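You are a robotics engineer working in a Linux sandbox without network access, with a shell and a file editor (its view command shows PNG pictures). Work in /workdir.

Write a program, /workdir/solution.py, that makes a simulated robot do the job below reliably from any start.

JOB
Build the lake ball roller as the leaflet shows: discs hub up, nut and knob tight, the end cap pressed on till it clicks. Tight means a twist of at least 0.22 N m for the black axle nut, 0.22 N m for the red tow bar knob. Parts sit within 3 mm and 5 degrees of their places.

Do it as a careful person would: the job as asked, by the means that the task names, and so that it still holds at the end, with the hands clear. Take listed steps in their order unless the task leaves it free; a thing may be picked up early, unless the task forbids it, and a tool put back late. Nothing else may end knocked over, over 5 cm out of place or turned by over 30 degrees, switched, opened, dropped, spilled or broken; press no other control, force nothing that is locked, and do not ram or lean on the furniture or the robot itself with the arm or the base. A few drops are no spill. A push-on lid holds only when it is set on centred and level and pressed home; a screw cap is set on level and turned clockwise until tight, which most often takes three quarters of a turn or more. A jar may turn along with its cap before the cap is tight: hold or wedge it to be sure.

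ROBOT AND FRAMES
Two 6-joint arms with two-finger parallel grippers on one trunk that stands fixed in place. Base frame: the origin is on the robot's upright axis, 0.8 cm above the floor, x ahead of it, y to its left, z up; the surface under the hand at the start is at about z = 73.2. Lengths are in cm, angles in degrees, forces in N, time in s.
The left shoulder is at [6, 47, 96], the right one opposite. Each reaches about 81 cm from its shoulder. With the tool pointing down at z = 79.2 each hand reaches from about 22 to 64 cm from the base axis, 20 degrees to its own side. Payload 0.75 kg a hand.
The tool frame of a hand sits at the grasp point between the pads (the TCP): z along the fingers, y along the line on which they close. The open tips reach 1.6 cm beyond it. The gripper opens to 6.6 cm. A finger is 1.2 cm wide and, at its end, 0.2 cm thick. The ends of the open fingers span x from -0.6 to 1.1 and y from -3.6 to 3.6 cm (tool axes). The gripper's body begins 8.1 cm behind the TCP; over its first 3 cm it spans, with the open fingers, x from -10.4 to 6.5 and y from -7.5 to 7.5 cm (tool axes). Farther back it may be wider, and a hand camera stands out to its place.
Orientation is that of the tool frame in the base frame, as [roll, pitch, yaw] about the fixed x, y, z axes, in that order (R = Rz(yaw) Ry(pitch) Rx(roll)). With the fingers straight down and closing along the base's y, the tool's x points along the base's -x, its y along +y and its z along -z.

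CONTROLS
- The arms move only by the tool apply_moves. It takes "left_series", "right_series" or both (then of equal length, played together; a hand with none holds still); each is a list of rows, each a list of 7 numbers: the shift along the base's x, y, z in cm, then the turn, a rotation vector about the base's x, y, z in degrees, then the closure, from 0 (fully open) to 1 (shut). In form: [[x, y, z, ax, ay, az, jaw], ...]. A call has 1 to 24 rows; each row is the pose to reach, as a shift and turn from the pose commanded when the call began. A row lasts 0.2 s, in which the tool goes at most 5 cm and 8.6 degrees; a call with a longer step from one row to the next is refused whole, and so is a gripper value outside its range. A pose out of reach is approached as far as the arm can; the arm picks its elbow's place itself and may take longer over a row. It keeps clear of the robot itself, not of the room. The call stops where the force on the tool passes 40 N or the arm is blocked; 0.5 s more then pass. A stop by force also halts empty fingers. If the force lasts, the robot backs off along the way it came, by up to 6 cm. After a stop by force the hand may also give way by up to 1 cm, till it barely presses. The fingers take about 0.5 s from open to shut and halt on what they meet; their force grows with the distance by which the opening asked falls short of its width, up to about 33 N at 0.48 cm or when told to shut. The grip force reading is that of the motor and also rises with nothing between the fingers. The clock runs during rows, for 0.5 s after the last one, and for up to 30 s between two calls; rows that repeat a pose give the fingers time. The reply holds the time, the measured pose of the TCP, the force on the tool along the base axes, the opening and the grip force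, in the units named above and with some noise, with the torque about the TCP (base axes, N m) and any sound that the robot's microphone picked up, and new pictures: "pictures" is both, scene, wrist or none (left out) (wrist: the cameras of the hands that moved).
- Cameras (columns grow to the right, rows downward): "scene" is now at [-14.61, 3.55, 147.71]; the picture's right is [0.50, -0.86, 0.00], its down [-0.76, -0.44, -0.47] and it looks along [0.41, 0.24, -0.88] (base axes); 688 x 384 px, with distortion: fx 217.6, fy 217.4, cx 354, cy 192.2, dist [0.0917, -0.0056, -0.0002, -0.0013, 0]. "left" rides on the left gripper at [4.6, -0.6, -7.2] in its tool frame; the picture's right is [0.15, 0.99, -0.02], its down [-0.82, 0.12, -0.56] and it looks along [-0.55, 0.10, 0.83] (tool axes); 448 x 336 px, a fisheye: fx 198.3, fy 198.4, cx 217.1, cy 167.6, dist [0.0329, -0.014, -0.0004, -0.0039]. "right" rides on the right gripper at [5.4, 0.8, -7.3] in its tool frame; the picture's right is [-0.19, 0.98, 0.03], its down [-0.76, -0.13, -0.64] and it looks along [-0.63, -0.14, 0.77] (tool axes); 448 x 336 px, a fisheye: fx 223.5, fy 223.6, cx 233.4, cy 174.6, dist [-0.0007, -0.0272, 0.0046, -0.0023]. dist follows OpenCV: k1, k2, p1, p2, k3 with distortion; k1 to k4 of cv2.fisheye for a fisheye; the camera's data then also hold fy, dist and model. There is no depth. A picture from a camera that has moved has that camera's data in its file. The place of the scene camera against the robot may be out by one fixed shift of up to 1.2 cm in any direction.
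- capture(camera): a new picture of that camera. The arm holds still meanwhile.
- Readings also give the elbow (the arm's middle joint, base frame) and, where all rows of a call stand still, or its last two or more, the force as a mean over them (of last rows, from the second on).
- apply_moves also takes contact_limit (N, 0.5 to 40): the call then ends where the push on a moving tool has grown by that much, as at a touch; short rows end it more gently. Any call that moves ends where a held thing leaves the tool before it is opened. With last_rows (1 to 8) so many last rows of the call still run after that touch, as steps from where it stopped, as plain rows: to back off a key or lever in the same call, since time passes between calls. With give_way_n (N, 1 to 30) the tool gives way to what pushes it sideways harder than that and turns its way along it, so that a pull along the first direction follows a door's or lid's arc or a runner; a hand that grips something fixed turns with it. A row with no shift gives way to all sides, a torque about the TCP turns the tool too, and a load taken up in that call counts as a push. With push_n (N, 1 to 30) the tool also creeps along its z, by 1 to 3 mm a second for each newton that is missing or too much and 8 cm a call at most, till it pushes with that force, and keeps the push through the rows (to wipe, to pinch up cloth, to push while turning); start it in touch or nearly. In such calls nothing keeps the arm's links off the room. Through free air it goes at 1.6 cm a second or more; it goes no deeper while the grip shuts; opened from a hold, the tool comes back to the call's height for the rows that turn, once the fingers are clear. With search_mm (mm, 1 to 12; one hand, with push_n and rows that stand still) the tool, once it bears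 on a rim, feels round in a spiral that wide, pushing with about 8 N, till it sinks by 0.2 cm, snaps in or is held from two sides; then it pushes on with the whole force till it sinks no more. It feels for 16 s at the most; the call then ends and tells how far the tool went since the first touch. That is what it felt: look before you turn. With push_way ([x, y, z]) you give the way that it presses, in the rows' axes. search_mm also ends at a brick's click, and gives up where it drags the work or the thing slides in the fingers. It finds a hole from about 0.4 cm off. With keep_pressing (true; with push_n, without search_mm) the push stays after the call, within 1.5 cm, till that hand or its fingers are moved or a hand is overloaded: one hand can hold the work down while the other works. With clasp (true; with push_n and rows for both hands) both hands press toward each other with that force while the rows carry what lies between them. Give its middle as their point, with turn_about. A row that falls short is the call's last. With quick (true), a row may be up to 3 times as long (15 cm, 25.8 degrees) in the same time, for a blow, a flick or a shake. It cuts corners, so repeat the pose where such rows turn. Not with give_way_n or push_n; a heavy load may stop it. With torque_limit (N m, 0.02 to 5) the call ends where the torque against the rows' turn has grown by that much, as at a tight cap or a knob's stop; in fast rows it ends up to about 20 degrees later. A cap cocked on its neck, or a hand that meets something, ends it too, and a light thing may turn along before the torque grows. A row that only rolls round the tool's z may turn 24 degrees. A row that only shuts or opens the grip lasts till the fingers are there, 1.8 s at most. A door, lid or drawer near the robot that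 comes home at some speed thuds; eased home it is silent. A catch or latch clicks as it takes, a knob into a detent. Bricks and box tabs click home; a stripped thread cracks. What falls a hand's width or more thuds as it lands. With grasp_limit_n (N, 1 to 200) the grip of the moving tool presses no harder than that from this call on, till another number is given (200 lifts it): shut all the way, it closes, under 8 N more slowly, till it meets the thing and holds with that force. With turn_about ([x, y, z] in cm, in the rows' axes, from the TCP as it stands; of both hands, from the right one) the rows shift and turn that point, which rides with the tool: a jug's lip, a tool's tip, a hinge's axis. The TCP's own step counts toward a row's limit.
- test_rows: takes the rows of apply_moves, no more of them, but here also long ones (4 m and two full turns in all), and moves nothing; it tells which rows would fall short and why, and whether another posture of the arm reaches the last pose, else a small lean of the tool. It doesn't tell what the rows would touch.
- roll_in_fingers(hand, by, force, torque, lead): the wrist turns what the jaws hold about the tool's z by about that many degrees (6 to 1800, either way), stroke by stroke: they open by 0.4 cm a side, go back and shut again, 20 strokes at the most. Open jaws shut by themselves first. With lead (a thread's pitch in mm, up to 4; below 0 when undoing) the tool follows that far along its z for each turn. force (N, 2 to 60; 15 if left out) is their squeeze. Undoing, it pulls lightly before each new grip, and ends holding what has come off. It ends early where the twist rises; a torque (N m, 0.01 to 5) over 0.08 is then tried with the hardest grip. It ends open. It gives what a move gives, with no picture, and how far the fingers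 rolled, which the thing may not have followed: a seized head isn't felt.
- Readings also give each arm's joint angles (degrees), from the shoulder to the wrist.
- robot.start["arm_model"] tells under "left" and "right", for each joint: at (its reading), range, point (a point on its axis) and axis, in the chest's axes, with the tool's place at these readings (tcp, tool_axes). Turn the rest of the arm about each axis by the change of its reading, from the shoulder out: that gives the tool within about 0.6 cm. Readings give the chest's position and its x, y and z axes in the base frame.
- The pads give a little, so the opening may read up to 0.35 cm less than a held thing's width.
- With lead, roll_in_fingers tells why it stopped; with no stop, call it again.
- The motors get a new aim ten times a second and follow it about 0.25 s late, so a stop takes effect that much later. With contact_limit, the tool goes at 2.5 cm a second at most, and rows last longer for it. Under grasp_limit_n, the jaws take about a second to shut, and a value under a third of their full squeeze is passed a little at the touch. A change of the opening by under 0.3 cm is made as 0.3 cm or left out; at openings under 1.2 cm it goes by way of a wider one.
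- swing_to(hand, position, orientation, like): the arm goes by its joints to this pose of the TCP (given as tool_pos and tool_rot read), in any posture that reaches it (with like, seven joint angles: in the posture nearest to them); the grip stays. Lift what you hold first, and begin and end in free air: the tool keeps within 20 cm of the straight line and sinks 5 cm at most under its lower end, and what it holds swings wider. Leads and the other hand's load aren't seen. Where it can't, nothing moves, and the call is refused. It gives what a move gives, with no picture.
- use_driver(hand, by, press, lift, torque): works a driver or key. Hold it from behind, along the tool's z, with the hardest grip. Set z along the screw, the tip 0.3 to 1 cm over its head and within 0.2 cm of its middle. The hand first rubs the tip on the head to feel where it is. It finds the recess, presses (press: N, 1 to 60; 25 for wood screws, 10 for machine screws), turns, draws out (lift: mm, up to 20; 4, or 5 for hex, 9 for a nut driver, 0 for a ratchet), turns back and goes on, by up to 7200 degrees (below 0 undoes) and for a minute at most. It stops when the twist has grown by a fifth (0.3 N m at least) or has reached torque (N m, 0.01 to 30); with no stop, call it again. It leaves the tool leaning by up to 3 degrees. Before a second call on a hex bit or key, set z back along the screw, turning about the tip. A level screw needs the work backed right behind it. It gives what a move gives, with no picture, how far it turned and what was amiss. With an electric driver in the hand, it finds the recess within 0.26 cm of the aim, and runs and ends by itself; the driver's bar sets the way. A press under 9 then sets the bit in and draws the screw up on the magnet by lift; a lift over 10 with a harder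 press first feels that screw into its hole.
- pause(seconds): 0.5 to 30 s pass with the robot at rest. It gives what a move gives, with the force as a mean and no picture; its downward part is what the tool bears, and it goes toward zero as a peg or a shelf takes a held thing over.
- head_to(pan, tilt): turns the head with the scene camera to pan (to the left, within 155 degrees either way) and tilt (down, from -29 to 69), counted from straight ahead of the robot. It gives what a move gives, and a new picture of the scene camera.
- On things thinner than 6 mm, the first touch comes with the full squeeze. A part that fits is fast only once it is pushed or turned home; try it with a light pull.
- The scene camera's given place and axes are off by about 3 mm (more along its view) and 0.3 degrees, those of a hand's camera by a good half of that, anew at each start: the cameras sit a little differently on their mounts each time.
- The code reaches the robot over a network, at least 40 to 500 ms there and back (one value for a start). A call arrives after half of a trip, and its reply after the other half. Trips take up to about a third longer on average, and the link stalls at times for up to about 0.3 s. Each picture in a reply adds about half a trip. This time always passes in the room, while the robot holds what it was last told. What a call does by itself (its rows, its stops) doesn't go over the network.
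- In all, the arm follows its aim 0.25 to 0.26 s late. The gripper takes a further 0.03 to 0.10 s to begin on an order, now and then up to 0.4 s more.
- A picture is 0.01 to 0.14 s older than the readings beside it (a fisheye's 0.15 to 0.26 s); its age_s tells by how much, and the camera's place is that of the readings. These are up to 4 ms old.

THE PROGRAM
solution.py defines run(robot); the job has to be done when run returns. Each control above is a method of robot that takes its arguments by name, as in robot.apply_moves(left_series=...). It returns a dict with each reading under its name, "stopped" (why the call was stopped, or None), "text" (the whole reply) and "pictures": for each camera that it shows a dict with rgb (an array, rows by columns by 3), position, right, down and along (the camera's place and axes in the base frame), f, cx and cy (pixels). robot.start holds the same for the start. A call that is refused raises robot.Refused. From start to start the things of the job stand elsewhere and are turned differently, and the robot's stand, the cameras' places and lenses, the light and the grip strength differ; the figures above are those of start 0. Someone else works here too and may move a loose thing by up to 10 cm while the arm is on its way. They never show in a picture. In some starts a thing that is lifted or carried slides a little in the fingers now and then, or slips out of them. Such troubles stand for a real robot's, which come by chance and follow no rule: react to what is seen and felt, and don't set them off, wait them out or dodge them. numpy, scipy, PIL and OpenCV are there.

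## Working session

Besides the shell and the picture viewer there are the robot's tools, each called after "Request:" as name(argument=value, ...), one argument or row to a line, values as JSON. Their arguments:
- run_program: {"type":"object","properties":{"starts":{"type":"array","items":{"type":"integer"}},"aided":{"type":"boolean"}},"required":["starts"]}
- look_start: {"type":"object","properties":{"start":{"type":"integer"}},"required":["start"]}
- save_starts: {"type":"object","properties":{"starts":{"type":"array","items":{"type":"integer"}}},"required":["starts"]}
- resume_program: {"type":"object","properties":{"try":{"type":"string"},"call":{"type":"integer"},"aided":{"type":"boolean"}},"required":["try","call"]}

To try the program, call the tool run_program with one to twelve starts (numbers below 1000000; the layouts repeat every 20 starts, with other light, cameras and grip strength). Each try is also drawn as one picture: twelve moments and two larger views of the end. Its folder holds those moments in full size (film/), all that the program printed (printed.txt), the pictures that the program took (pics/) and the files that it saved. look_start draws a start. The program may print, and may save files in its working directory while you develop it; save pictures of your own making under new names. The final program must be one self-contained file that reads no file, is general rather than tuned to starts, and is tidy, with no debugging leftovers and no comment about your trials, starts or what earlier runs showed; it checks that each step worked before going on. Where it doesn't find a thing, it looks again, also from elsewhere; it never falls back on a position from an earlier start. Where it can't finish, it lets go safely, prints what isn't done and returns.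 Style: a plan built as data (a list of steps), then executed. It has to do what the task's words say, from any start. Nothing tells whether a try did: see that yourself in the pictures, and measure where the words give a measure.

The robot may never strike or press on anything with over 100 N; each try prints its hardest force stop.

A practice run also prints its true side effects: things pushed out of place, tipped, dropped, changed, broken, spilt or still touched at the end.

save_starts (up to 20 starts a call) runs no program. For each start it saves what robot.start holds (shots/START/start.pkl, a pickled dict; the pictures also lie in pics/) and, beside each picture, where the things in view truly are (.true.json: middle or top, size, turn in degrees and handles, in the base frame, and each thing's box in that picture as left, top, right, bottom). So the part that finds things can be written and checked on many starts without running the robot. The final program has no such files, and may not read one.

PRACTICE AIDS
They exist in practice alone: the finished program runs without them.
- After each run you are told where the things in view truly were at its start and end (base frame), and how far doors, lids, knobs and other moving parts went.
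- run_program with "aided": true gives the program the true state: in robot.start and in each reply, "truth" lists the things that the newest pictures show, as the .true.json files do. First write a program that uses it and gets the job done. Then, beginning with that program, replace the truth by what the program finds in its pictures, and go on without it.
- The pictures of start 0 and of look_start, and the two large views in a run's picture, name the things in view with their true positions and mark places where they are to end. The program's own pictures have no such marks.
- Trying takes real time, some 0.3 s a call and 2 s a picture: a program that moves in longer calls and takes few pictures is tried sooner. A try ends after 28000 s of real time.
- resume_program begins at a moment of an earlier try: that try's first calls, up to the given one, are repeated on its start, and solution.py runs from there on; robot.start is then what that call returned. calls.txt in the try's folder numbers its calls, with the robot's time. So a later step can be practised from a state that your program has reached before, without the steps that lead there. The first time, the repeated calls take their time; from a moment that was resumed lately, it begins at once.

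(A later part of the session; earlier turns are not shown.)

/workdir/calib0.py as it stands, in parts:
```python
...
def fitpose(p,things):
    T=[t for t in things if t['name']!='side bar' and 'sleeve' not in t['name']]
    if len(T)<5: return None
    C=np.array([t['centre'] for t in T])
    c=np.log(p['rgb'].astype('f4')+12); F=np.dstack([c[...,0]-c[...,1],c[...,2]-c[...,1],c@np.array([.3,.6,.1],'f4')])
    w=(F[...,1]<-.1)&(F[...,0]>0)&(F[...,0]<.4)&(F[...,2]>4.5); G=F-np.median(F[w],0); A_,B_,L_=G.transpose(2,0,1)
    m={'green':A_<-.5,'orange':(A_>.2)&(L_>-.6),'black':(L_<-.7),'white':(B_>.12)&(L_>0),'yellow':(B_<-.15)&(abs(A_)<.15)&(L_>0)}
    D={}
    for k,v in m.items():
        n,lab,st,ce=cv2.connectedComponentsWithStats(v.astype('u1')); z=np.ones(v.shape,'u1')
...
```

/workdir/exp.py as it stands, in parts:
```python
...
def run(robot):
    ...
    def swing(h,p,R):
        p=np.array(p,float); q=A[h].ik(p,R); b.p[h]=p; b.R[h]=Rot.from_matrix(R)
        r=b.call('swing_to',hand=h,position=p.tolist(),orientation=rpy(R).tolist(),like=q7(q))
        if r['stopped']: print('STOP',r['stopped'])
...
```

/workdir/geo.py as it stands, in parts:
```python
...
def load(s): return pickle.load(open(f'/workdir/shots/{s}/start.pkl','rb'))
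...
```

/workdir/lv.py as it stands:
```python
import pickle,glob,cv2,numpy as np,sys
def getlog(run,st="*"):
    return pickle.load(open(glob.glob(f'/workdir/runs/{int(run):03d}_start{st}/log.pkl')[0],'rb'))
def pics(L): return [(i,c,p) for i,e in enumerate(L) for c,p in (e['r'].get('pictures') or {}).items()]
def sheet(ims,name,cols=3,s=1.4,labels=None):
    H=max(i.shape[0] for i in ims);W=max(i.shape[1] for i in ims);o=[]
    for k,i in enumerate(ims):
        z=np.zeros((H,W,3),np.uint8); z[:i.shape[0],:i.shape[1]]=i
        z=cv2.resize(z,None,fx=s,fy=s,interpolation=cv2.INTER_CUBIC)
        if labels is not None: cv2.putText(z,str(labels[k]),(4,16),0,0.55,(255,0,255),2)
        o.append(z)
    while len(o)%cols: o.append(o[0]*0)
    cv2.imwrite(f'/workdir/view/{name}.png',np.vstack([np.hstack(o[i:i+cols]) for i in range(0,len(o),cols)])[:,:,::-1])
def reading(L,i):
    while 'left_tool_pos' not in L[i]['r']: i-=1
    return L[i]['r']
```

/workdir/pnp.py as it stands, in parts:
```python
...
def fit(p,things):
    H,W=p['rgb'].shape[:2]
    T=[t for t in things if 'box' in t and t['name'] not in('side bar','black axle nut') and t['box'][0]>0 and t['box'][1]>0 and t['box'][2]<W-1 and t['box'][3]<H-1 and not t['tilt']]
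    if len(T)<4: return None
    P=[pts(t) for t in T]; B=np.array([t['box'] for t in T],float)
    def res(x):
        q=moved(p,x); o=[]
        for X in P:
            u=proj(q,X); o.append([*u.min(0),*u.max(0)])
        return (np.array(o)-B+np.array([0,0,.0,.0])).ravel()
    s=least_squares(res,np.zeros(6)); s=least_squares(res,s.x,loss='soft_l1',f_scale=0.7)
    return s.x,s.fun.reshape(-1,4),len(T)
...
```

View /workdir/view/a.png

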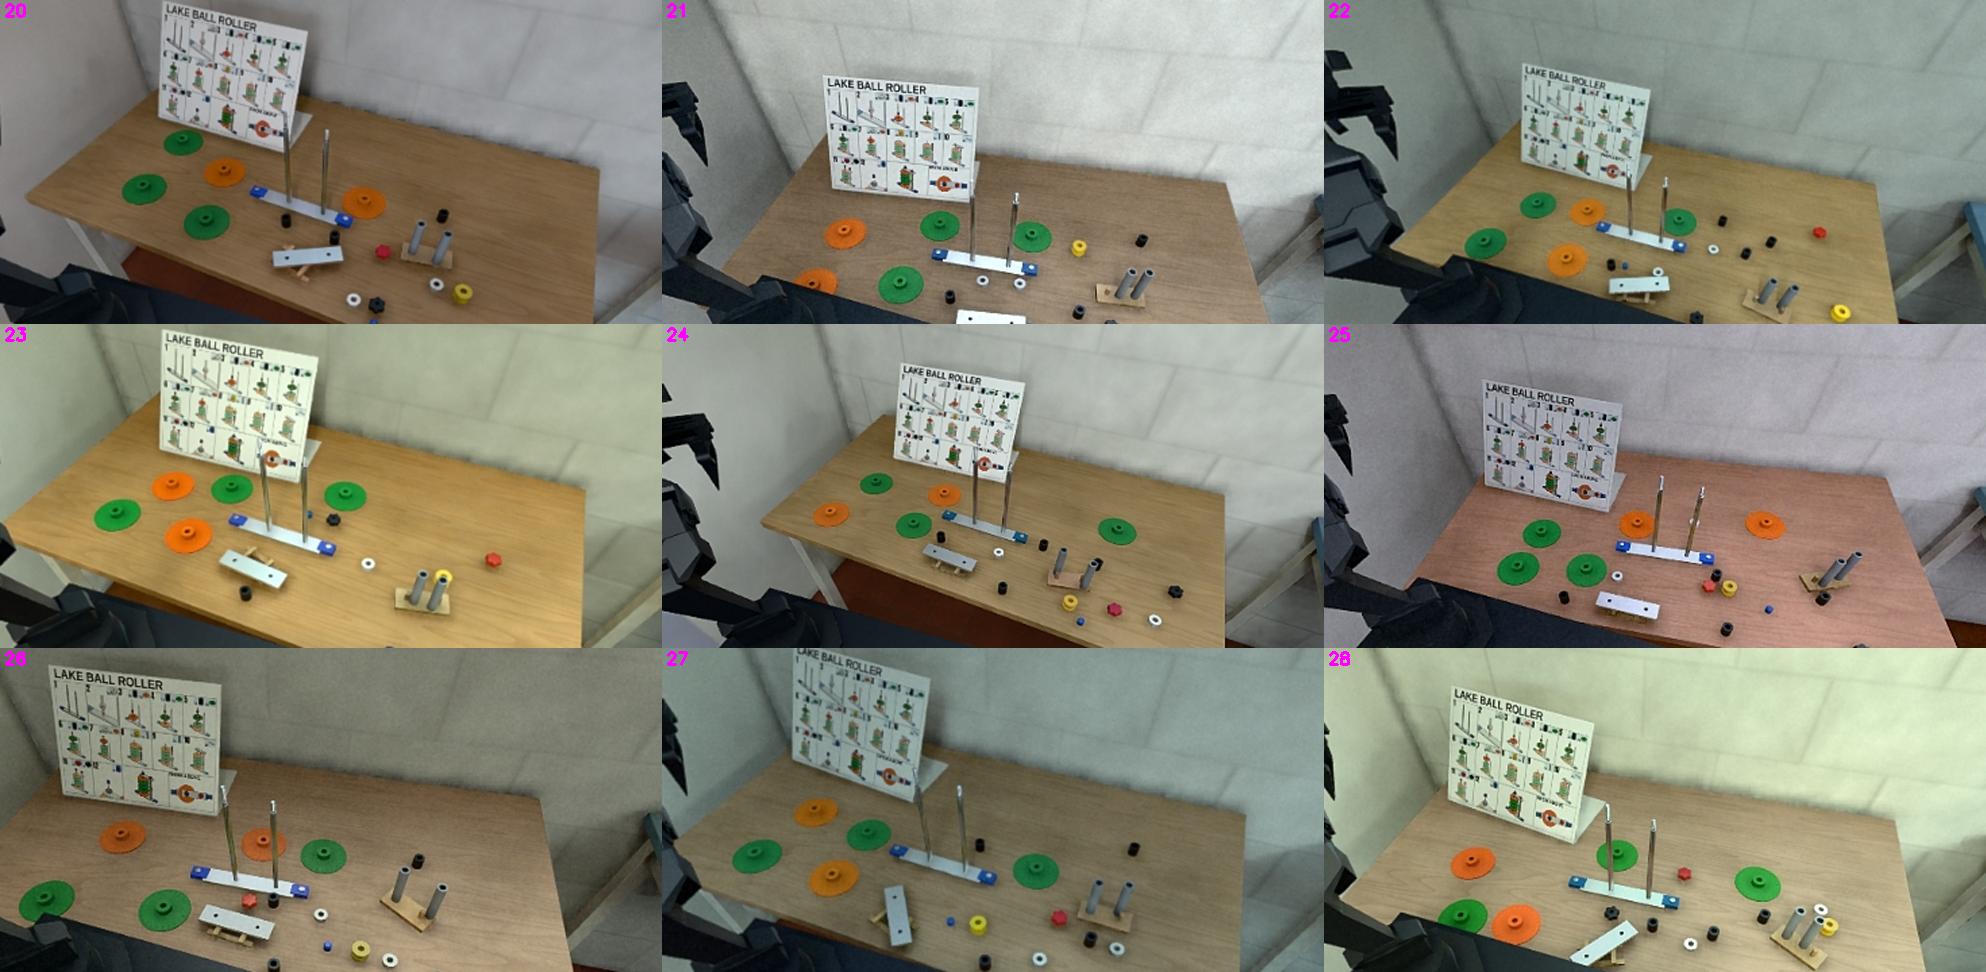

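```bash
cd /workdir && rm -f view/a.png && python3 -c "
from lv import *
L=getlog(4)
def cr(i,c,x,y,r=40): 
    p=L[i]['r']['pictures'][c]['rgb']; x=int(x/1.1); y=int(y/1.1); p=np.pad(p,((r,r),(r,r),(0,0))); 
    return cv2.resize((255*(p[y:y+2*r,x:x+2*r]/255.)**.7).astype('u1'),(320,320),interpolation=cv2.INTER_CUBIC)
ims=[cr(115,'left',177,135),cr(115,'left',177,66,25),cr(115,'left',200,268,25),cr(118,'left',184,180),cr(118,'left',300,248,30),cr(112,'left',168,245,30),
cr(112,'left',240,100,70),cr(122,'left',135,258,30),cr(129,'right',245,125,45),cr(129,'right',330,215,45),cr(126,'right',270,90,70),cr(108,'left',220,205,40)]
sheet(ims,'a',cols=6,s=1)
"
```

```text
(no output)
```

View /workdir/view/a.png

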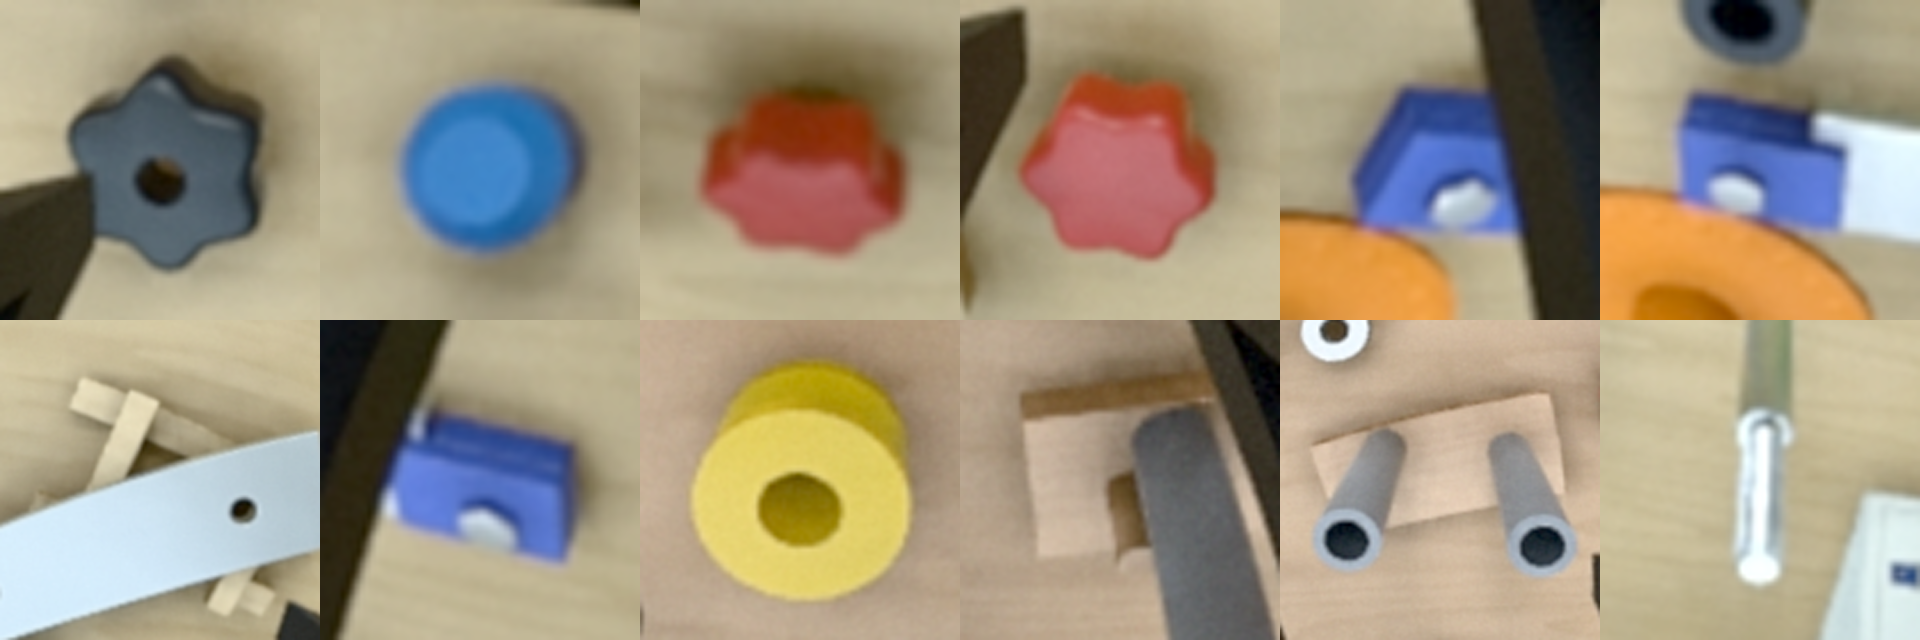

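```bash
mkdir -p /workdir/src && cd /workdir && cat > src/a_geometry.py <<'E'
from dataclasses import dataclass, field

import cv2
import numpy as np
from scipy.ndimage import map_coordinates
from scipy.spatial.transform import Rotation

# ---------------------------------------------------------------------------------------------
# Geometry (cm and degrees; a pose is a 4 x 4 matrix)
# ---------------------------------------------------------------------------------------------

UP = np.array([0.0, 0.0, 1.0])
DEG = np.pi / 180


def rot_y(angle):
    c, s = np.cos(angle * DEG), np.sin(angle * DEG)
    return np.array([[c, 0, s], [0, 1, 0], [-s, 0, c]])


def rot_z(angle):
    c, s = np.cos(angle * DEG), np.sin(angle * DEG)
    return np.array([[c, -s, 0], [s, c, 0], [0, 0, 1]])


def rot(vector):
    return cv2.Rodrigues(np.asarray(vector, float) * DEG)[0]


def rot_vector(matrix):
    return Rotation.from_matrix(matrix).as_rotvec(degrees=True)


def pose_of(position, axes=np.eye(3)):
    pose = np.eye(4)
    pose[:3, :3], pose[:3, 3] = axes, position
    return pose


def shifted(pose, shift):
    return pose_of(pose[:3, 3] + shift, pose[:3, :3])


def carry(pose, points):
    return np.asarray(points, float) @ pose[:3, :3].T + pose[:3, 3]


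def unit(vectors):
    return vectors / (np.linalg.norm(vectors, axis=-1, keepdims=True) + 1e-12)


def wrap(angle, period=360):
    return (angle + period / 2) % period - period / 2


def heading(vector):
    return np.arctan2(vector[1], vector[0]) / DEG


def gap(a, b):
    """Distance in plan view."""
    return float(np.hypot(a[0] - b[0], a[1] - b[1]))


def leaning(azimuth, lean):
    """Tool axes with the fingers leaning from straight down toward an azimuth, camera on top."""
    return rot_z(azimuth) @ rot_y(180 - lean) @ rot_z(180)


def ring(radius, z, count=36):
    angles = np.arange(count) * 2 * np.pi / count
    return np.c_[radius * np.cos(angles), radius * np.sin(angles), np.full(count, float(z))]


def block(length, width, *heights):
    return np.array([[x * length / 2, y * width / 2, z] for z in heights for x in (-1, 1) for y in (-1, 1)])


class Arm:
    """Kinematics of one arm, as its motors read it and as the cameras show it to be."""

    UPPER, FORE, TOOL, KINK = 30.594, 30.0, 20.0, 11.2
    LOW = np.array([-170, -95, 24, -168, 18, -170])
    HIGH = np.array([170, 67, 165, 168, 122, 170])
    # Spread of the unknown errors: joint offsets, sag per N m, tool shift and turn, base shift and turn.
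    SPREAD = np.r_[[1.2] * 6, 0.4, 0.5, 1.0, 1.0, [0.35] * 3, 1.5, 1.5, 3.0, [0.5] * 3, [0.3] * 3]

    def __init__(self, name, shoulder):
        self.name, self.shoulder = name, np.asarray(shoulder, float)
        self.sense = -np.sign(self.shoulder[1])
        self.error = np.zeros(len(self.SPREAD))

    def chain(self, q):
        """Elbow, wrist, tool pose and joint axes at the joint angles q."""
        base = rot_z(self.sense * q[0])
        fore = base @ rot_y(q[1] + q[2])
        roll = fore @ rot_z(self.sense * q[3])
        tool = roll @ rot_y(q[4]) @ rot_z(self.sense * q[5])
        elbow = self.shoulder + base @ rot_y(q[1] + self.KINK)[:, 2] * self.UPPER
        wrist = elbow + fore[:, 2] * self.FORE
        axes = np.array([self.sense * UP, base[:, 1], base[:, 1], self.sense * fore[:, 2], roll[:, 1],
                         self.sense * tool[:, 2]])
        return elbow, wrist, pose_of(wrist + tool[:, 2] * self.TOOL, tool), axes

    def read_pose(self, q):
        return self.chain(q)[2]

    def read_joints(self, pose):
        """Joint angles that read as this pose; the arm is stretched where it is out of reach."""
        way = pose[:3, 3] - pose[:3, 2] * self.TOOL - self.shoulder
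        bend = np.arccos(np.clip((way @ way - self.UPPER ** 2 - self.FORE ** 2) / (2 * self.UPPER * self.FORE), -1, 1))
        upper = np.arctan2(np.hypot(*way[:2]), way[2]) \
            - np.arctan2(self.FORE * np.sin(bend), self.UPPER + self.FORE * np.cos(bend))
        m = (rot_z(heading(way)) @ rot_y((upper + bend) / DEG)).T @ pose[:3, :3]
        return np.array([self.sense * heading(way), upper / DEG - self.KINK, bend / DEG + self.KINK,
                         self.sense * heading(m[:, 2]), np.arccos(np.clip(m[2, 2], -1, 1)) / DEG,
                         self.sense * heading([-m[2, 0], m[2, 1]])])

    def levers(self, q):
        """Jacobian of the tool (cm and degrees a degree) and the weight's torque on each joint (N m)."""
        elbow, wrist, tool, axes = self.chain(q)
        joints = np.array([self.shoulder, self.shoulder, elbow, wrist, wrist, wrist])
        masses = np.array([(self.shoulder + elbow) / 2, (elbow + wrist) / 2, wrist + tool[:3, :3] @ [-0.8, 0, 7]])
        borne = np.array([[.8, .8, .9], [.8, .8, .9], [0, .8, .9], [0, 0, .9], [0, 0, .9], [0, 0, .9]])
        arms = borne @ masses - borne.sum(1)[:, None] * joints
        torque = 0.0981 * (arms[:, 0] * axes[:, 1] - arms[:, 1] * axes[:, 0])
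        return np.vstack([np.cross(axes, tool[:3, 3] - joints).T * DEG, axes.T]), torque

    def true_pose(self, q, torque=None):
        e = self.error
        torque = self.levers(q)[1] if torque is None else torque
        tool = self.read_pose(q + e[:6] + np.r_[0, e[6:10], 0] * torque) @ pose_of(e[10:13], rot(e[13:16]))
        turn = rot(e[19:])
        return pose_of(self.shoulder + e[16:19] - turn @ self.shoulder, turn) @ tool

    def sensitivity(self, q):
        """How the true pose shifts and turns with each of the errors."""
        jacobian, torque = self.levers(q)
        tool, none, eye = self.read_pose(q), np.zeros((3, 3)), np.eye(3)
        swing = np.cross(eye, tool[:3, 3] - self.shoulder).T * DEG
        return np.hstack([jacobian, (jacobian * torque)[:, 1:5],
                          np.block([[tool[:3, :3], none, eye, swing], [none, tool[:3, :3], none, eye]])])

    def joints(self, pose, spare=0.0):
        """Joint readings at which the tool truly has this pose, or None where it cannot."""
        aim = pose
        for _ in range(3):
            q = self.read_joints(aim)
            if q[2] < self.KINK + 1:
                return None
            aim = aim @ np.linalg.inv(self.true_pose(q)) @ pose
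        q = self.read_joints(aim)
        return q if np.all((q > self.LOW + spare) & (q < self.HIGH - spare)) else None

E
cat > src/b_vision.py <<'E'

# ---------------------------------------------------------------------------------------------
# Vision: outlines of known shapes are fitted to the pictures
# ---------------------------------------------------------------------------------------------

@dataclass(frozen=True, eq=False)
class Kind:
    """A kind of thing, standing upright with the middle of its foot at the origin."""
    name: str
    colour: str
    count: int
    radius: float
    height: float
    body: np.ndarray            # corners of the convex piece that shows in its colour
    hole: float = 0.0           # radius of the bore at the top
    period: float = 0.0         # turn that brings it onto itself, where it is not round
    rest: float = 0.0           # height of the stand that it starts on

    @property
    def middle(self):
        return np.array([0, 0, self.body[:, 2].mean()])


def drum(radius, *heights):
    return np.vstack([ring(radius, z) for z in heights])


def star(radius, *heights):
    """Tips of six rounded lobes, one of them along x."""
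    tips = ring(radius - 0.45, 0, 6)
    return np.vstack([tips + corner for corner in drum(0.45, *heights)[::3]])


ORANGE = Kind('orange disc', 'orange', 2, 5.5, 1.7, drum(5.5, 0.05, 0.4), hole=0.63)
GREEN = Kind('green disc', 'green', 3, 5.5, 1.7, drum(5.5, 0.05, 0.4), hole=0.63)
BUSH = Kind('white bush', 'white', 2, 1.4, 1.2, drum(1.4, 1.2), hole=0.63)
SPACER = Kind('black spacer', 'black', 4, 1.2, 2.6, drum(1.2, 0, 2.6), hole=0.68)
BOBBIN = Kind('yellow bobbin', 'yellow', 1, 1.7, 2.4, drum(1.7, 0, 2.4), hole=0.65)
SLEEVE = Kind('grey sleeve', 'grey', 2, 1.0, 9.55, drum(1.0, 0, 9.55), hole=0.68, rest=1.0)
BAR = Kind('side bar', 'silver', 1, 7.9, 0.8, block(15.2, 4, 0.8), period=180, rest=1.5)
NUT = Kind('black axle nut', 'black', 1, 1.75, 2.1, star(1.75, 0.6, 2.1), hole=0.4, period=60)
KNOB = Kind('red tow bar knob', 'red', 1, 1.75, 2.1, star(1.75, 0.6, 2.1), period=60)
CAP = Kind('blue end cap', 'blue', 1, 0.8, 1.6, drum(0.8, 0, 1.4))
CLAMP = Kind('clamp', 'blue', 2, 2.2, 1.6, block(3.4, 2.6, 0, 1.5), period=180)
KINDS = (ORANGE, GREEN, BUSH, SPACER, BOBBIN, SLEEVE, BAR, NUT, KNOB, CAP, CLAMP)


@dataclass
class Sighting:
    kind: Kind
    pose: np.ndarray
    scale: float                # apparent size over the known one
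    support: float              # share of the outline that lies on an edge
    pixel: np.ndarray


class View:
    """One picture: its lens, its place and its colours."""

    def __init__(self, picture, arm=None, q=None):
        self.rgb = np.asarray(picture['rgb'])
        self.size = np.array(self.rgb.shape[1::-1])
        self.focal = np.array([picture['f'], picture['fy']])
        self.centre = np.array([picture['cx'], picture['cy']])
        self.dist, self.fisheye = np.array(picture['dist'], float), picture['model'] == 'fisheye'
        axes = np.array([picture['right'], picture['down'], picture['along']], float).T
        self.given = self.pose = pose_of(picture['position'], Rotation.from_matrix(axes).as_matrix())
        self.arm, self.q = arm, q
        self.sightings, self.colours, self.image = [], {}, None
        if arm:
            self.mount = np.linalg.inv(arm.read_pose(q)) @ self.given
            self.torque, self.sensitivity = arm.levers(q)[1], arm.sensitivity(q)
            self.pose = arm.true_pose(q) @ self.mount

    @property
    def eye(self):
        return self.pose[:3, 3]

    @property
    def tool(self):
        return self.pose @ np.linalg.inv(self.mount)

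    def project(self, points):
        c, k = (np.asarray(points, float) - self.eye) @ self.pose[:3, :3], self.dist
        if self.fisheye:
            r = np.hypot(c[..., :1], c[..., 1:2]) + 1e-12
            t = np.minimum(np.arctan2(r, c[..., 2:]), 1.5)
            flat = c[..., :2] / r * t * np.polyval([*k[3::-1], 1], t * t)
        else:
            n = c[..., :2] / np.maximum(c[..., 2:], 1e-3)
            r2 = np.minimum((n * n).sum(-1, keepdims=True), 5)
            flat = n * (1 + r2 * (k[0] + r2 * (k[1] + r2 * k[4])) + 2 * n @ k[3:1:-1, None]) + r2 * k[3:1:-1]
        return flat * self.focal + self.centre

    def rays(self, pixels):
        pixels = np.asarray(pixels, float)
        flat = (pixels.reshape(-1, 2) - self.centre) / self.focal
        if self.fisheye:
            r = np.linalg.norm(flat, axis=1, keepdims=True)
            t = np.minimum(r, 1.5)
            for _ in range(8):
                t = np.minimum(r / np.polyval([*self.dist[3::-1], 1], t * t), 1.5)
            ways = np.c_[unit(flat) * np.sin(t), np.cos(t)]
        else:
            flat = cv2.undistortPointsIter(flat[:, None], np.eye(3), self.dist, None, None, (3, 40, 1e-8))
            ways = unit(np.c_[flat[:, 0], np.ones(len(flat))])
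        return (ways @ self.pose[:3, :3].T).reshape(*pixels.shape[:-1], 3)

    def on_level(self, pixels, z):
        ways = self.rays(pixels)
        return self.eye + ways * ((z - self.eye[2]) / np.minimum(ways[..., 2:], -1e-3))

    def inside(self, pixels, border=2):
        return np.all((pixels >= border) & (pixels <= self.size - 1 - border), axis=-1)

    def sample(self, image, pixels):
        at = [pixels[..., 1], pixels[..., 0]]
        if image.ndim == 2:
            return map_coordinates(image.astype('f4'), at, order=1, mode='nearest')
        return np.stack([map_coordinates(image[..., i], at, order=1, mode='nearest') for i in range(3)], -1)

    def sort_colours(self, table):
        """Sorts the pixels by colour, measured against that of the table's wood."""
        self.image = cv2.GaussianBlur(self.rgb.astype('f4'), (0, 0), 0.6)
        logs = np.log(cv2.GaussianBlur(self.rgb.astype('f4'), (0, 0), 0.8) + 12)
        tone = np.dstack([logs[..., 0] - logs[..., 1], logs[..., 2] - logs[..., 1], logs @ np.float32([.3, .6, .1])])
        spots = self.project(np.stack(np.meshgrid(np.arange(24, 70.), np.arange(-35, 70.), [table]), -1).reshape(-1, 3))
        tones = self.sample(tone, spots[self.inside(spots)])
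        tones = tones[(tones[:, 0] - tones[:, 1] > 0.15) & (abs(tones[:, 0] - 0.2) < 0.3) & (tones[:, 2] > 4.2)]
        wood = np.median(tones, 0) if len(tones) > 20 else np.array([0.2, -0.3, 5.0])
        self.tone, self.wood = tone, wood
        red, blue, _ = np.moveaxis(tone, 2, 0)
        redder, bluer, lighter = np.moveaxis(tone - wood, 2, 0)
        pale = (bluer - redder > 0.5 * (wood[0] - wood[1])) & (blue - red < 0.3) & (red > -0.25)
        self.colours = {
            'wood': (abs(redder) < 0.15) & (abs(bluer) < 0.2) & (lighter > -0.7) & ~pale,
            'green': (red < -0.3) & (blue < 0.0) & (lighter > -1.2),
            'blue': (blue - red > 0.35) & (blue > 0.0) & (lighter > -1.3),
            'orange': (redder > 0.13) & (redder - bluer > 0.3) & (blue < -0.2) & (lighter > -0.7),
            'red': (redder > 0.25) & (blue > -0.4) & (lighter > -1.1),
            'yellow': (bluer < -0.13) & (redder < 0.13) & (red > -0.15) & (lighter > -0.6),
            'black': (lighter < -0.55) & (red > -0.3) & (red < 0.4),
            'white': pale & (lighter > 0),
            'silver': pale & (lighter > -0.2),
            'grey': pale & (lighter < 0.1) & (lighter > -1.0),
        }

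    def outline(self, corners, step=2.5):
        """Points around the silhouette of a convex body, with their outward normals in the picture."""
        ways = corners - self.eye
        along = unit(ways.mean(0))
        across = unit(np.cross(along, self.pose[:3, 1]))
        flat = ways @ np.c_[across, np.cross(along, across)] / np.maximum(ways @ along, 0.1)[:, None]
        hull = corners[cv2.convexHull(flat.astype('f4') * 1000, returnPoints=False)[:, 0]]
        hull = np.vstack([hull, hull[:1]])
        run = np.r_[0, np.cumsum(np.linalg.norm(np.diff(self.project(hull), axis=0), axis=1))]
        count = int(np.clip(run[-1] / step, 20, 90))
        marks = (np.arange(count) + 0.5) * run[-1] / count
        points, before, after = (np.stack([np.interp((marks + d) % run[-1], run, hull[:, i]) for i in range(3)], 1)
                                 for d in (0, -0.7, 0.7))
        normals = unit(self.project(after) - self.project(before))[:, ::-1] * [1, -1]
        outward = ((self.project(points) - self.project(corners.mean(0))) * normals).sum()
        return points, normals * np.sign(outward)

    def silhouette(self, corners):
        mask = np.zeros(self.rgb.shape[:2], 'u1')
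        cv2.fillPoly(mask, [np.int32(self.project(self.outline(corners)[0]) * 8)], 1, shift=3)
        return mask > 0

    def edges(self, pixels, normals, reach, colour=None):
        """Nearest strong edge along each normal: its offset and strength. Given a colour, only steps out of it."""
        steps = np.arange(-reach - 1, reach + 1.01, 0.25)
        lines = pixels[:, None] + steps[:, None] * normals[:, None]
        values = self.sample(self.image, lines)
        jumps = np.linalg.norm(values[:, 6:] - values[:, :-6], axis=2)
        if colour is not None:
            unlike = np.linalg.norm(values - colour, axis=2)
            jumps = np.where(unlike[:, 6:] > unlike[:, :-6], jumps, 0)
        steps, rows = steps[3:-3], np.arange(len(pixels))
        peaks = np.pad((jumps[:, 1:-1] >= jumps[:, 2:]) & (jumps[:, 1:-1] > jumps[:, :-2]), ((0, 0), (1, 1)))
        best = np.clip((jumps * peaks * np.exp(-0.5 * (steps / reach) ** 2)).argmax(1), 1, len(steps) - 2)
        low, top, high = (jumps[rows, best + i] for i in (-1, 0, 1))
        offsets = steps[best] + 0.25 * np.clip((low - high) / (2 * (low - 2 * top + high) - 1e-9), -1, 1)
        return offsets, top * peaks[rows, best] * self.inside(pixels)

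    def fit(self, kind, pose, colour, reaches=(3, 2, 1.5)):
        """Shifts, turns and scales a thing until its outline lies on the picture's edges."""
        pose, scale = pose.copy(), 1.0
        for reach in reaches:
            middle = carry(pose, kind.middle)
            points, normals = self.outline(middle + scale * (carry(pose, kind.body) - middle))
            pixels = self.project(points)
            offsets, strength = self.edges(pixels, normals, reach, colour)
            arms = points - middle
            moves = [np.eye(3)[0], np.eye(3)[1], arms, np.cross(UP, arms) * bool(kind.period)]
            slopes = np.stack([((self.project(points + 1e-3 * m) - pixels) * normals).sum(1) * 1e3 for m in moves], 1)
            change = robust_fit(slopes, offsets, strength > 7, np.array([0.1, 0.1, 5, 3]))
            pose = pose_of(pose[:3, 3] + [*change[:2], 0], rot_z(change[3] / DEG) @ pose[:3, :3])
            scale *= 1 + change[2]
        tolerance = 0.8 + 0.02 * np.ptp(pixels, axis=0).min()
        support = np.mean((strength > 7) & (abs(slopes @ change - offsets) < tolerance))
        return Sighting(kind, pose, scale, support, self.project(carry(pose, kind.middle)))

    def judge(self, sighting):
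        """Shares of the inside that have the thing's colour, and of the surround that have it or are wood."""
        kind = sighting.kind
        points, normals = self.outline(carry(sighting.pose, kind.body))
        rim = self.project(points)
        within = np.vstack([rim + (sighting.pixel - rim) * share for share in (0.2, 0.35)])
        around = rim + normals * (2.5 + 0.04 * np.ptp(rim, axis=0).min())
        own = self.colours[kind.colour]
        return self.sample(own, within).mean(), self.sample(own, around).mean(), \
            self.sample(self.colours['wood'], around).mean()

    def blobs(self, colour, least=8):
        count, labels, stats, _ = cv2.connectedComponentsWithStats(self.colours[colour].astype('u1'), connectivity=4)
        for label in range(1, count):
            if stats[label, cv2.CC_STAT_AREA] >= least:
                yield np.argwhere(labels == label)[:, ::-1]

    def find(self, kinds, table):
        """Things of these kinds that stand upright on the table."""
        found = []
        for colour in {kind.colour for kind in kinds}:
            for blob in self.blobs(colour):
                guesses = [self.explain(blob, kind, table) for kind in kinds if kind.colour == colour]
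                found += sorted(filter(None, guesses), key=lambda s: abs(np.log(s.scale)) * 2 - s.support)[:1]
        return found

    def explain(self, blob, kind, table):
        level = table + kind.rest
        spots = self.on_level(blob[::1 + len(blob) // 300], level + kind.middle[2])
        foot = self.on_level(blob.mean(0), level + kind.middle[2]) - kind.middle
        if not (15 < foot[0] < 85 and -55 < foot[1] < 95) or gap(foot, self.eye) > 1.7 * (self.eye[2] - table):
            return None
        yaw = heading(np.linalg.eigh(np.cov(spots[:, :2].T))[1][:, 1]) if kind is BAR else 90
        pose = pose_of(foot, rot_z(yaw))
        shape = np.argwhere(self.silhouette(carry(pose, kind.body)))[:, ::-1]
        if not 0.3 * len(shape) < len(blob) < 2 * len(shape):
            return None
        pose = shifted(pose, foot + kind.middle - self.on_level(shape.mean(0), level + kind.middle[2]))
        colour = np.median(self.image[blob[:, 1], blob[:, 0]], 0)
        wide = max(2.0, 0.12 * np.sqrt(len(shape)))
        starts = [pose @ pose_of(0, rot_z(turn)) for turn in ((0, 20, 40) if kind.period == 60 else (0,))]
        sighting = max((self.fit(kind, start, colour, (wide, wide, 2, 1.5)) for start in starts), key=lambda s: s.support)
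        if sighting.support < 0.6 or abs(np.log(sighting.scale)) > 0.2:
            return None
        filled, spilt, wood = self.judge(sighting)
        return sighting if filled > 0.6 and spilt < 0.25 and wood > 0.4 else None


def robust_fit(slopes, values, usable, stiffness, spread=0.5):
    """Least squares that gives little weight to outliers."""
    weights = usable * 1.0
    for share in (3, 2, 1, 1):
        weighted = slopes.T * weights
        result = np.linalg.solve(weighted @ slopes + np.diag(stiffness), weighted @ values)
        weights = usable / (1 + ((slopes @ result - values) / (spread * share)) ** 2)
    return result

E
cat > src/c_map.py <<'E'

# ---------------------------------------------------------------------------------------------
# The map: where things stand, adjusted together with the errors of the arms and cameras
# ---------------------------------------------------------------------------------------------

@dataclass(eq=False)
class Thing:
    kind: Kind
    place: np.ndarray           # x and y of its foot
    yaw: float
    rest: float                 # height of its foot over the table
    there: bool = True
    hits: int = 0
    misses: int = 0
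    nearest: float = 1e3        # distance of the closest sighting


class Map:
    SCENE_SPREAD = np.array([0.7, 0.7, 0.7, 0.3, 0.3, 0.3])
    VIEW_SPREAD = np.array([0.07, 0.07, 0.07, 0.15, 0.15, 0.15])
    TABLE = 74.0

    def __init__(self, arms):
        self.arms, self.views, self.things = arms, [], []
        self.table, self.scene_error = self.TABLE, np.zeros(6)

    def pose(self, thing):
        return pose_of([*thing.place, self.table + thing.rest], rot_z(thing.yaw))

    def middle(self, thing):
        return np.array([*thing.place, self.table + thing.rest + thing.kind.middle[2]])

    def place_view(self, view):
        if view.arm:
            view.pose = view.arm.true_pose(view.q, view.torque) @ view.mount
        else:
            view.pose = pose_of(view.given[:3, 3] + self.scene_error[:3], rot(self.scene_error[3:]) @ view.given[:3, :3])

    def present(self, kind):
        """The things of a kind that are believed to be on the table, the surest first."""
        things = [t for t in self.things if t.there and t.kind is kind]
        return sorted(things, key=lambda t: t.misses - t.hits)

    def add(self, view):
        """Takes a picture into the map, and returns what it shows as {thing: sighting}."""
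        self.place_view(view)
        view.sort_colours(self.table)
        settled = sum(v.arm is view.arm and len(v.sightings) > 3 for v in self.views) >= 3
        self.views.append(view)
        if view.arm and not settled:
            self.anchor(view)
        shown = self.match(view, view.find(KINDS, self.table), 1.2 if settled else 2.0, True)
        self.adjust()
        for thing, sighting in shown.items():
            thing.hits, thing.misses = thing.hits + 1, 0
            distance = np.linalg.norm(self.middle(thing) - view.eye)
            if distance < 1.2 * thing.nearest:
                thing.yaw, thing.nearest = heading(sighting.pose[:, 0]), distance
        for thing in self.things:
            if thing.there and thing not in shown and self.shows_bare(view, thing):
                thing.misses += 1
                thing.there = thing.misses < min(2, thing.hits)
        return shown

    def anchor(self, view):
        """Ties a picture from a barely known arm to the things that cannot be mistaken."""
        for kinds, gate in (((ORANGE, GREEN, KNOB, BOBBIN, BAR), 6.0), (KINDS, 2.5)):
            self.match(view, view.find(kinds, self.table), gate, False)
            self.adjust()

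    def match(self, view, sightings, gate, extend):
        shown = {}
        for sighting in sorted(sightings, key=lambda s: -s.support):
            known = [t for t in self.present(sighting.kind) if t not in shown]
            thing = min(known, key=lambda t: gap(t.place, sighting.pose[:, 3]), default=None)
            if thing is None or gap(thing.place, sighting.pose[:, 3]) > gate:
                if not extend:
                    continue
                thing = Thing(sighting.kind, sighting.pose[:2, 3].copy(), heading(sighting.pose[:, 0]), sighting.kind.rest)
                self.things.append(thing)
            shown[thing] = sighting
        view.sightings = [[thing, sighting.pixel, 1.0] for thing, sighting in shown.items()]
        return shown

    def shows_bare(self, view, thing):
        """Whether the picture shows plain wood where the thing should be."""
        middle = self.middle(thing)
        pixels = view.project(middle + 0.6 * (carry(self.pose(thing), thing.kind.body) - middle))
        if not view.inside(pixels).all() or gap(middle, view.eye) > 1.3 * (view.eye[2] - self.table):
            return False
        return view.sample(view.colours['wood'], pixels).mean() > 0.85

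    def adjust(self, rounds=3):
        """Bundle adjustment of the arms' errors, the scene camera, the table's height and the things' places."""
        size = len(Arm.SPREAD)
        first = {arm: i * size for i, arm in enumerate(self.arms)}
        scene = len(self.arms) * size
        table = scene + 6
        column = {thing: table + 1 + 2 * i for i, thing in enumerate(self.things)}
        stiffness = np.r_[np.tile(Arm.SPREAD, len(self.arms)), self.SCENE_SPREAD, 1.0, [50.0] * (2 * len(column))] ** -2.0
        for _ in range(rounds):
            state = np.r_[(*(arm.error for arm in self.arms), self.scene_error, self.table - self.TABLE, [0] * (2 * len(column)))]
            normal, pull = np.diag(stiffness), -stiffness * state
            for view in self.views:
                if not view.sightings:
                    continue
                points = np.array([self.middle(thing) for thing, _, _ in view.sightings])
                pixels = view.project(points)
                miss = (np.array([pixel for _, pixel, _ in view.sightings]) - pixels).ravel()
                slopes = np.stack([view.project(points + 1e-3 * way) - pixels for way in np.eye(3)], 2) * 1e3
                arms = points - (view.tool[:3, 3] if view.arm else view.eye)
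                by_pose = np.concatenate([-slopes, np.cross(slopes, arms[:, None]) * DEG], 2).reshape(-1, 6)
                rows = np.zeros((len(miss), len(state)))
                if view.arm:
                    rows[:, first[view.arm]:first[view.arm] + size] = by_pose @ view.sensitivity
                else:
                    rows[:, scene:table] = by_pose
                rows[:, table] = slopes[:, :, 2].ravel()
                for i, (thing, _, _) in enumerate(view.sightings):
                    rows[2 * i:2 * i + 2, column[thing]:column[thing] + 2] = slopes[i, :, :2]
                blur = 0.3 ** 2 + (0.04 * np.linalg.norm(slopes, axis=(1, 2))) ** 2
                noise = np.repeat(blur / [weight for _, _, weight in view.sightings], 2)
                trust = np.linalg.inv(np.diag(noise) + by_pose * self.VIEW_SPREAD ** 2 @ by_pose.T)
                normal += rows.T @ trust @ rows
                pull += rows.T @ trust @ miss
                view.last = rows, trust, miss, noise, blur
            change = np.linalg.solve(normal, pull)
            for arm in self.arms:
                arm.error += change[first[arm]:first[arm] + size]
            self.scene_error += change[scene:table]
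            self.table += change[table]
            for thing, at in column.items():
                thing.place = thing.place + change[at:at + 2]
            for view in self.views:
                self.place_view(view)
                if view.sightings:
                    rows, trust, miss, noise, blur = view.last
                    left = (noise * (trust @ (miss - rows @ change))).reshape(-1, 2)
                    for entry, error in zip(view.sightings, (left ** 2).sum(1) / blur):
                        entry[2] = 1 / (1 + error / 5)

E
cat > dev.py <<'E'
import glob,pickle,sys,time,re,json
for f in sorted(glob.glob('/workdir/src/[a-g]_*.py')): exec(compile(open(f).read(),f,'exec'))
from lv import getlog,pics,reading,sheet
np.set_printoptions(precision=2,suppress=True,linewidth=220)
def mkarms(): return {'left':Arm('left',[6,47,96]),'right':Arm('right',[6,-47,96])}
def rpose(r,h): return pose_of(r[h+'_tool_pos'],Rotation.from_euler('xyz',r[h+'_tool_rot'],degrees=True).as_matrix())
def mkview(L,i,c,arms):
    p=L[i]['r']['pictures'][c]
    if c=='scene': return View(p)
    return View(p,arms[c],arms[c].read_joints(rpose(reading(L,i),c)))
def truth(run,s,which='start'):
    T={}
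    for c in ('scene','left','right'):
        for t in json.load(open(f'/workdir/shots/{s%20}/pics/000_{c}.true.json'))['things']: T[tuple(t['centre'])]=t
    return list(T.values())
def draw(v,items,s=2,box=None):
    im=cv2.resize(v.rgb,None,fx=s,fy=s,interpolation=cv2.INTER_CUBIC)
    for pts,col in items:
        for u in v.project(pts): cv2.circle(im,tuple(np.int32((u+.5)*s-.5)),0 if s<3 else 1,col,-1)
    return im
def survey(run,s):
    L=getlog(run,s); arms=mkarms(); M=Map(list(arms.values()))
    for i,c,p in pics(L):
        if i==0 or L[i]['tag']=='shape': continue
        v=mkview(L,i,c,arms); v.shown=M.add(v); v.i=i
    return M,arms,L
E
cat > t_map.py <<'E'
from dev import *
from multiprocessing import Pool
def one(a):
    run,s=a; t0=time.time(); M,arms,L=survey(run,s); T=truth(run,s)
    P=[];Q=[]
    for t in T:
        c=[x for x in M.things if x.there and x.kind.name[:5]==t['name'][:5] and x.kind.name[-3:]==t['name'][-3:] and gap(x.place,t['centre'])<2.5]
        if c: P.append(max(c,key=lambda x:x.hits).place); Q.append(t['centre'][:2])
    P=np.array(P);Q=np.array(Q); Pc,Qc=P-P.mean(0),Q-Q.mean(0); z=(Pc@[1,1j]).conj()@(Qc@[1,1j])/(Pc**2).sum()
    e=abs((Pc@[1,1j])*z/abs(z)-Qc@[1,1j])
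    o=f"{s} t{time.time()-t0:.0f} n{len(P)} off{Q.mean(0)-P.mean(0)} dz{T[0]['foot_top_z'][0]-M.table:.2f} sc{abs(z):.4f} err{e.mean():.2f}/{e.max():.2f} "
    for k in KINDS: o+=' '+k.name.split()[-1][:3]+':'+','.join(str(t.hits) for t in M.present(k))+('!' if len(M.present(k))!=k.count else '')
    return o+f" dead{sum(not t.there for t in M.things)}"
if __name__=='__main__':
    cv2.setNumThreads(1)
    with Pool(2) as p:
        for o in p.imap(one,[(8,s) for s in range(20,30)]+[(6,s) for s in (0,2,13,18)]): print(o)
E
OMP_NUM_THREADS=1 python3 t_map.py
```

```text
20 t6 n16 off[ 0.38 -0.04] dz-0.17 sc1.0027 err0.10/0.45  dis:9,6 dis:10,7,6 bus:9,9,1! spa:10,10,6,4,1! bob:10 sle:4,2 bar:10,6,2,1,1! nut:8 kno:10 cap:2,1! cla:8,6 dead2
21 t6 n16 off[ 0.22 -0.11] dz0.01 sc1.0006 err0.06/0.12  dis:9,5 dis:10,9,8 bus:12,11,1! spa:10,8,8,5,1! bob:10,1! sle:6,2,1! bar:7,5,3,2,1! nut:6 kno:8 cap:5,2! cla:9,7 dead4
22 t6 n16 off[ 0.42 -0.23] dz0.18 sc1.0007 err0.08/0.20  dis:8,7 dis:9,8,6 bus:10,9,1! spa:9,8,7,7 bob:7 sle:3,2,1,1! bar:7,5,4,2,1,1! nut:8,1! kno:! cap:6 cla:9,7 dead1
23 t5 n16 off[-0.04  0.29] dz-0.02 sc1.0013 err0.10/0.35  dis:8,7 dis:7,5,5 bus:12,6,1,1,1! spa:7,7,5,3,3! bob:4,4! sle:5,4,1! bar:8,5,4,1! nut:8 kno:4 cap:1 cla:8,8 dead3
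24 t7 n16 off[ 0.42 -0.35] dz0.37 sc1.0001 err0.06/0.09  dis:6,5 dis:7,6,5 bus:10,8 spa:11,10,8,7,1! bob:9 sle:8,5 bar:11,6,2,1! nut:7 kno:10 cap:4 cla:8,7 dead1
25 t6 n16 off[-0.15 -0.29] dz-0.19 sc1.0025 err0.09/0.18  dis:9,7 dis:11,8,8 bus:9,9,1,1! spa:9,8,7,7,1! bob:9 sle:3,2,1! bar:7,5,3,1,1! nut:3 kno:7 cap:6,1! cla:10,7 dead3
26 t6 n16 off[ 0.23 -0.19] dz0.07 sc0.9999 err0.06/0.19  dis:10,7 dis:9,7,5 bus:10,7 spa:9,9,8,6,1! bob:8 sle:2,2,1,1! bar:7,6,3,1! nut:5 kno:4 cap:6,1! cla:9,9 dead3
27 t6 n16 off[-0.07  0.11] dz0.21 sc0.9986 err0.07/0.18  dis:8,4 dis:9,8,5 bus:11,9,1! spa:10,8,7,6,1! bob:7 sle:5,3,3,1! bar:6,4,3,2,1! nut:4,1! kno:11 cap:5,1! cla:10,7 dead3
28 t6 n15 off[-0.41  0.13] dz-0.03 sc1.0030 err0.14/0.50  dis:9,8 dis:10,9,6 bus:11,9,1,1,1! spa:11,8,8,8,1! bob:6,5! sle:4! bar:7,4,4,3,1! nut:8 kno:9 cap:3 cla:9,8 dead4
29 t7 n16 off[ 0.26 -0.1 ] dz-0.15 sc1.0019 err0.07/0.14  dis:10,7 dis:9,9,8 bus:11,10,1! spa:9,8,8,7 bob:8,3,1! sle:3,2,1! bar:6,5,3,2,1,1! nut:9 kno:9 cap:5 cla:8,8 dead1
0 t14 n16 off[-0.04  0.05] dz0.05 sc0.9988 err0.06/0.15  dis:15,11,1! dis:17,15,7 bus:25,25,1! spa:25,23,22,19,4,1! bob:22,3! sle:20,16,1,1,1! bar:21,9,4,4,2,1! nut:23,1! kno:17 cap:15,1! cla:15,13 dead5
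2 t13 n16 off[ 0.5  -0.39] dz0.05 sc1.0032 err0.14/0.91  dis:16,8 dis:18,17,14 bus:22,18 spa:21,20,19,17,4,2,1,1! bob:12 sle:9,8,2,1! bar:22,8,7,4,3,1,1,1! nut:19,1! kno:3 cap:3 cla:14,11 dead2
13 t12 n16 off[-0.56  0.1 ] dz-0.17 sc1.0001 err0.10/0.49  dis:20,15 dis:16,13,13 bus:22,22 spa:23,17,14,13 bob:19 sle:14,9,4,1! bar:12,9,3,2,2,1! nut:1 kno:6 cap:11,2,1! cla:16,11 dead3
18 t11 n14 off[-0.15  0.02] dz-0.05 sc1.0021 err0.07/0.13  dis:16,13 dis:16,12,12 bus:24,18 spa:21,17,14,10,1! bob:15,1! sle:1,1 bar:17,6,3,2,1,1! nut:17 kno:! cap:13 cla:12,12 dead6
```

```bash
cd /workdir && cat > t_m0.py <<'E'
from dev import *
M,arms,L=survey(6,0)
for run in (4,5,3):
    if run==3: continue
    L=getlog(run,0)
    for i,c,p in pics(L):
        if c=='scene' or i<25: continue
        v=mkview(L,i,c,arms); v.shown=M.add(v); v.i=run*1000+i
import dill_like
E
cat > t_shape.py <<'E'
from dev import *
from scipy.optimize import least_squares
M,arms,L=survey(6,0)
for run in (4,5):
    L=getlog(run,0)
    for i,c,p in pics(L):
        if c=='scene' or i<25: continue
        v=mkview(L,i,c,arms); v.shown=M.add(v); v.i=run*1000+i
def nudge(v):
    if len(v.sightings)<3: return
    P=np.array([M.middle(t) for t,_,_ in v.sightings]); U=np.array([p for _,p,_ in v.sightings]); w=np.array([x for _,_,x in v.sightings])[:,None]**.5; b=v.pose.copy()
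    def f(x):
        v.pose=pose_of(b[:3,3]+x[:3],rot(x[3:])@b[:3,:3]); return np.r_[((v.project(P)-U)*w).ravel()/.4,x/M.VIEW_SPREAD]
    f(least_squares(f,np.zeros(6)).x)
for v in M.views: nudge(v)
def fitshape(name,body,x0,things,maxd=32):
    x=np.array(x0,float)
    for reach in (3,2,2,1.5,1.5):
        A=[];y=[];n=0
        for v in M.views:
            for t in things:
                if t not in v.shown or np.linalg.norm(M.middle(t)-v.eye)>maxd: continue
                n+=1
                def pts(x): return carry(pose_of([*t.place,M.table]),body(x))
                X,N=v.outline(pts(x)); u=v.project(X)
                inn=v.project(X+(pts(x).mean(0)-X)*.3); col=np.median(v.sample(v.image,inn),0)
                off,st=v.edges(u,N,reach,col)
                J=[]
                for k in range(len(x)):
                    d=np.zeros(len(x)); d[k]=.02; X2,N2=v.outline(pts(x+d),1.0); u2=v.project(X2); j=((u[:,None]-u2[None])**2).sum(2).argmin(1)
                    X1,N1=v.outline(pts(x),1.0); u1=v.project(X1); j1=((u[:,None]-u1[None])**2).sum(2).argmin(1)
                    J.append((((u2[j]-u)*N2[j]).sum(1)-((u1[j1]-u)*N1[j1]).sum(1))/.02)
                A.append(np.array(J).T[st>7]); y.append(off[st>7])
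        A=np.vstack(A);y=np.hstack(y); dx=robust_fit(A,y,np.ones(len(y),bool),np.ones(len(x))*20); x+=dx
    print(name,n,x,np.median(abs(A@dx-y)).round(2))
top=lambda k:M.present(k)[:k.count]
fitshape('disc',lambda x:drum(x[0],x[1],x[2]),[5.5,.05,.4],top(GREEN))
fitshape('bush',lambda x:drum(x[0],x[1]),[1.4,1.2],top(BUSH))
fitshape('spacer',lambda x:drum(x[0],x[1],x[2]),[1.2,0,2.6],top(SPACER))
fitshape('bob',lambda x:drum(x[0],x[1],x[2]),[1.7,0,2.4],top(BOBBIN))
fitshape('sleeve',lambda x:drum(x[0],x[1],x[2]),[1.,1,10.55],top(SLEEVE))
for k in (NUT,KNOB):
    t=top(k)[0]
    fitshape(k.name,lambda x:star(*x[:3])@rot_z(t.yaw+x[3]*30).T+[x[4],x[5],0],[1.75,.6,2.1,0,0,0],[t])
fitshape('cap',lambda x:drum(*x[:3])+[x[3],x[4],0],[.8,0,1.4,0,0],top(CAP))
for t in top(CLAMP): fitshape('clamp',lambda x:block(*x[:4])@rot_z(t.yaw+x[4]*30).T+[x[5],x[6],0],[3.4,2.6,0,1.5,0,0,0],[t],40); print(t.place,t.yaw)
t=top(BAR)[0]; fitshape('bar',lambda x:block(*x[:3])@rot_z(t.yaw+x[3]*30).T+[x[4],x[5],0],[15.2,4,2.3,0,0,0],[t]); print(t.place,t.yaw,M.table)
for v in M.views: v.arm=None; v.sightings=[]; v.shown=None; v.last=None
pickle.dump([v.__dict__ for v in M.views],open('views0.pkl','wb'))
E
rm t_m0.py; OMP_NUM_THREADS=1 python3 t_shape.py
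```

```text
disc 12 [5.5  0.04 0.38] 0.13
bush 23 [1.42 1.21] 0.12
spacer 9 [1.16 0.04 2.63] 0.18
bob 12 [ 1.66 -0.03  2.37] 0.37
sleeve 25 [ 0.96  1.18 10.32] 0.21
black axle nut 10 [ 1.71  1.11  1.81  0.02 -0.   -0.02] 0.26
red tow bar knob 2 [ 1.75  0.91  1.84 -0.01  0.   -0.  ] 0.42
cap 10 [ 0.78  0.03  1.28 -0.    0.03] 0.13
clamp 7 [ 3.71  2.72  0.09  1.43 -0.   -0.01  0.05] 0.21
[52.97 15.06] 83.93351663069427
clamp 7 [ 3.67  2.61  0.02  1.42 -0.09  0.02 -0.02] 0.31
[55.59 38.23] 86.59469497967595
bar 2 [15.21  4.04  2.38  0.01  0.    0.04] 0.13
[38.97 19.65] 113.89208571011433 73.18135452038796
```

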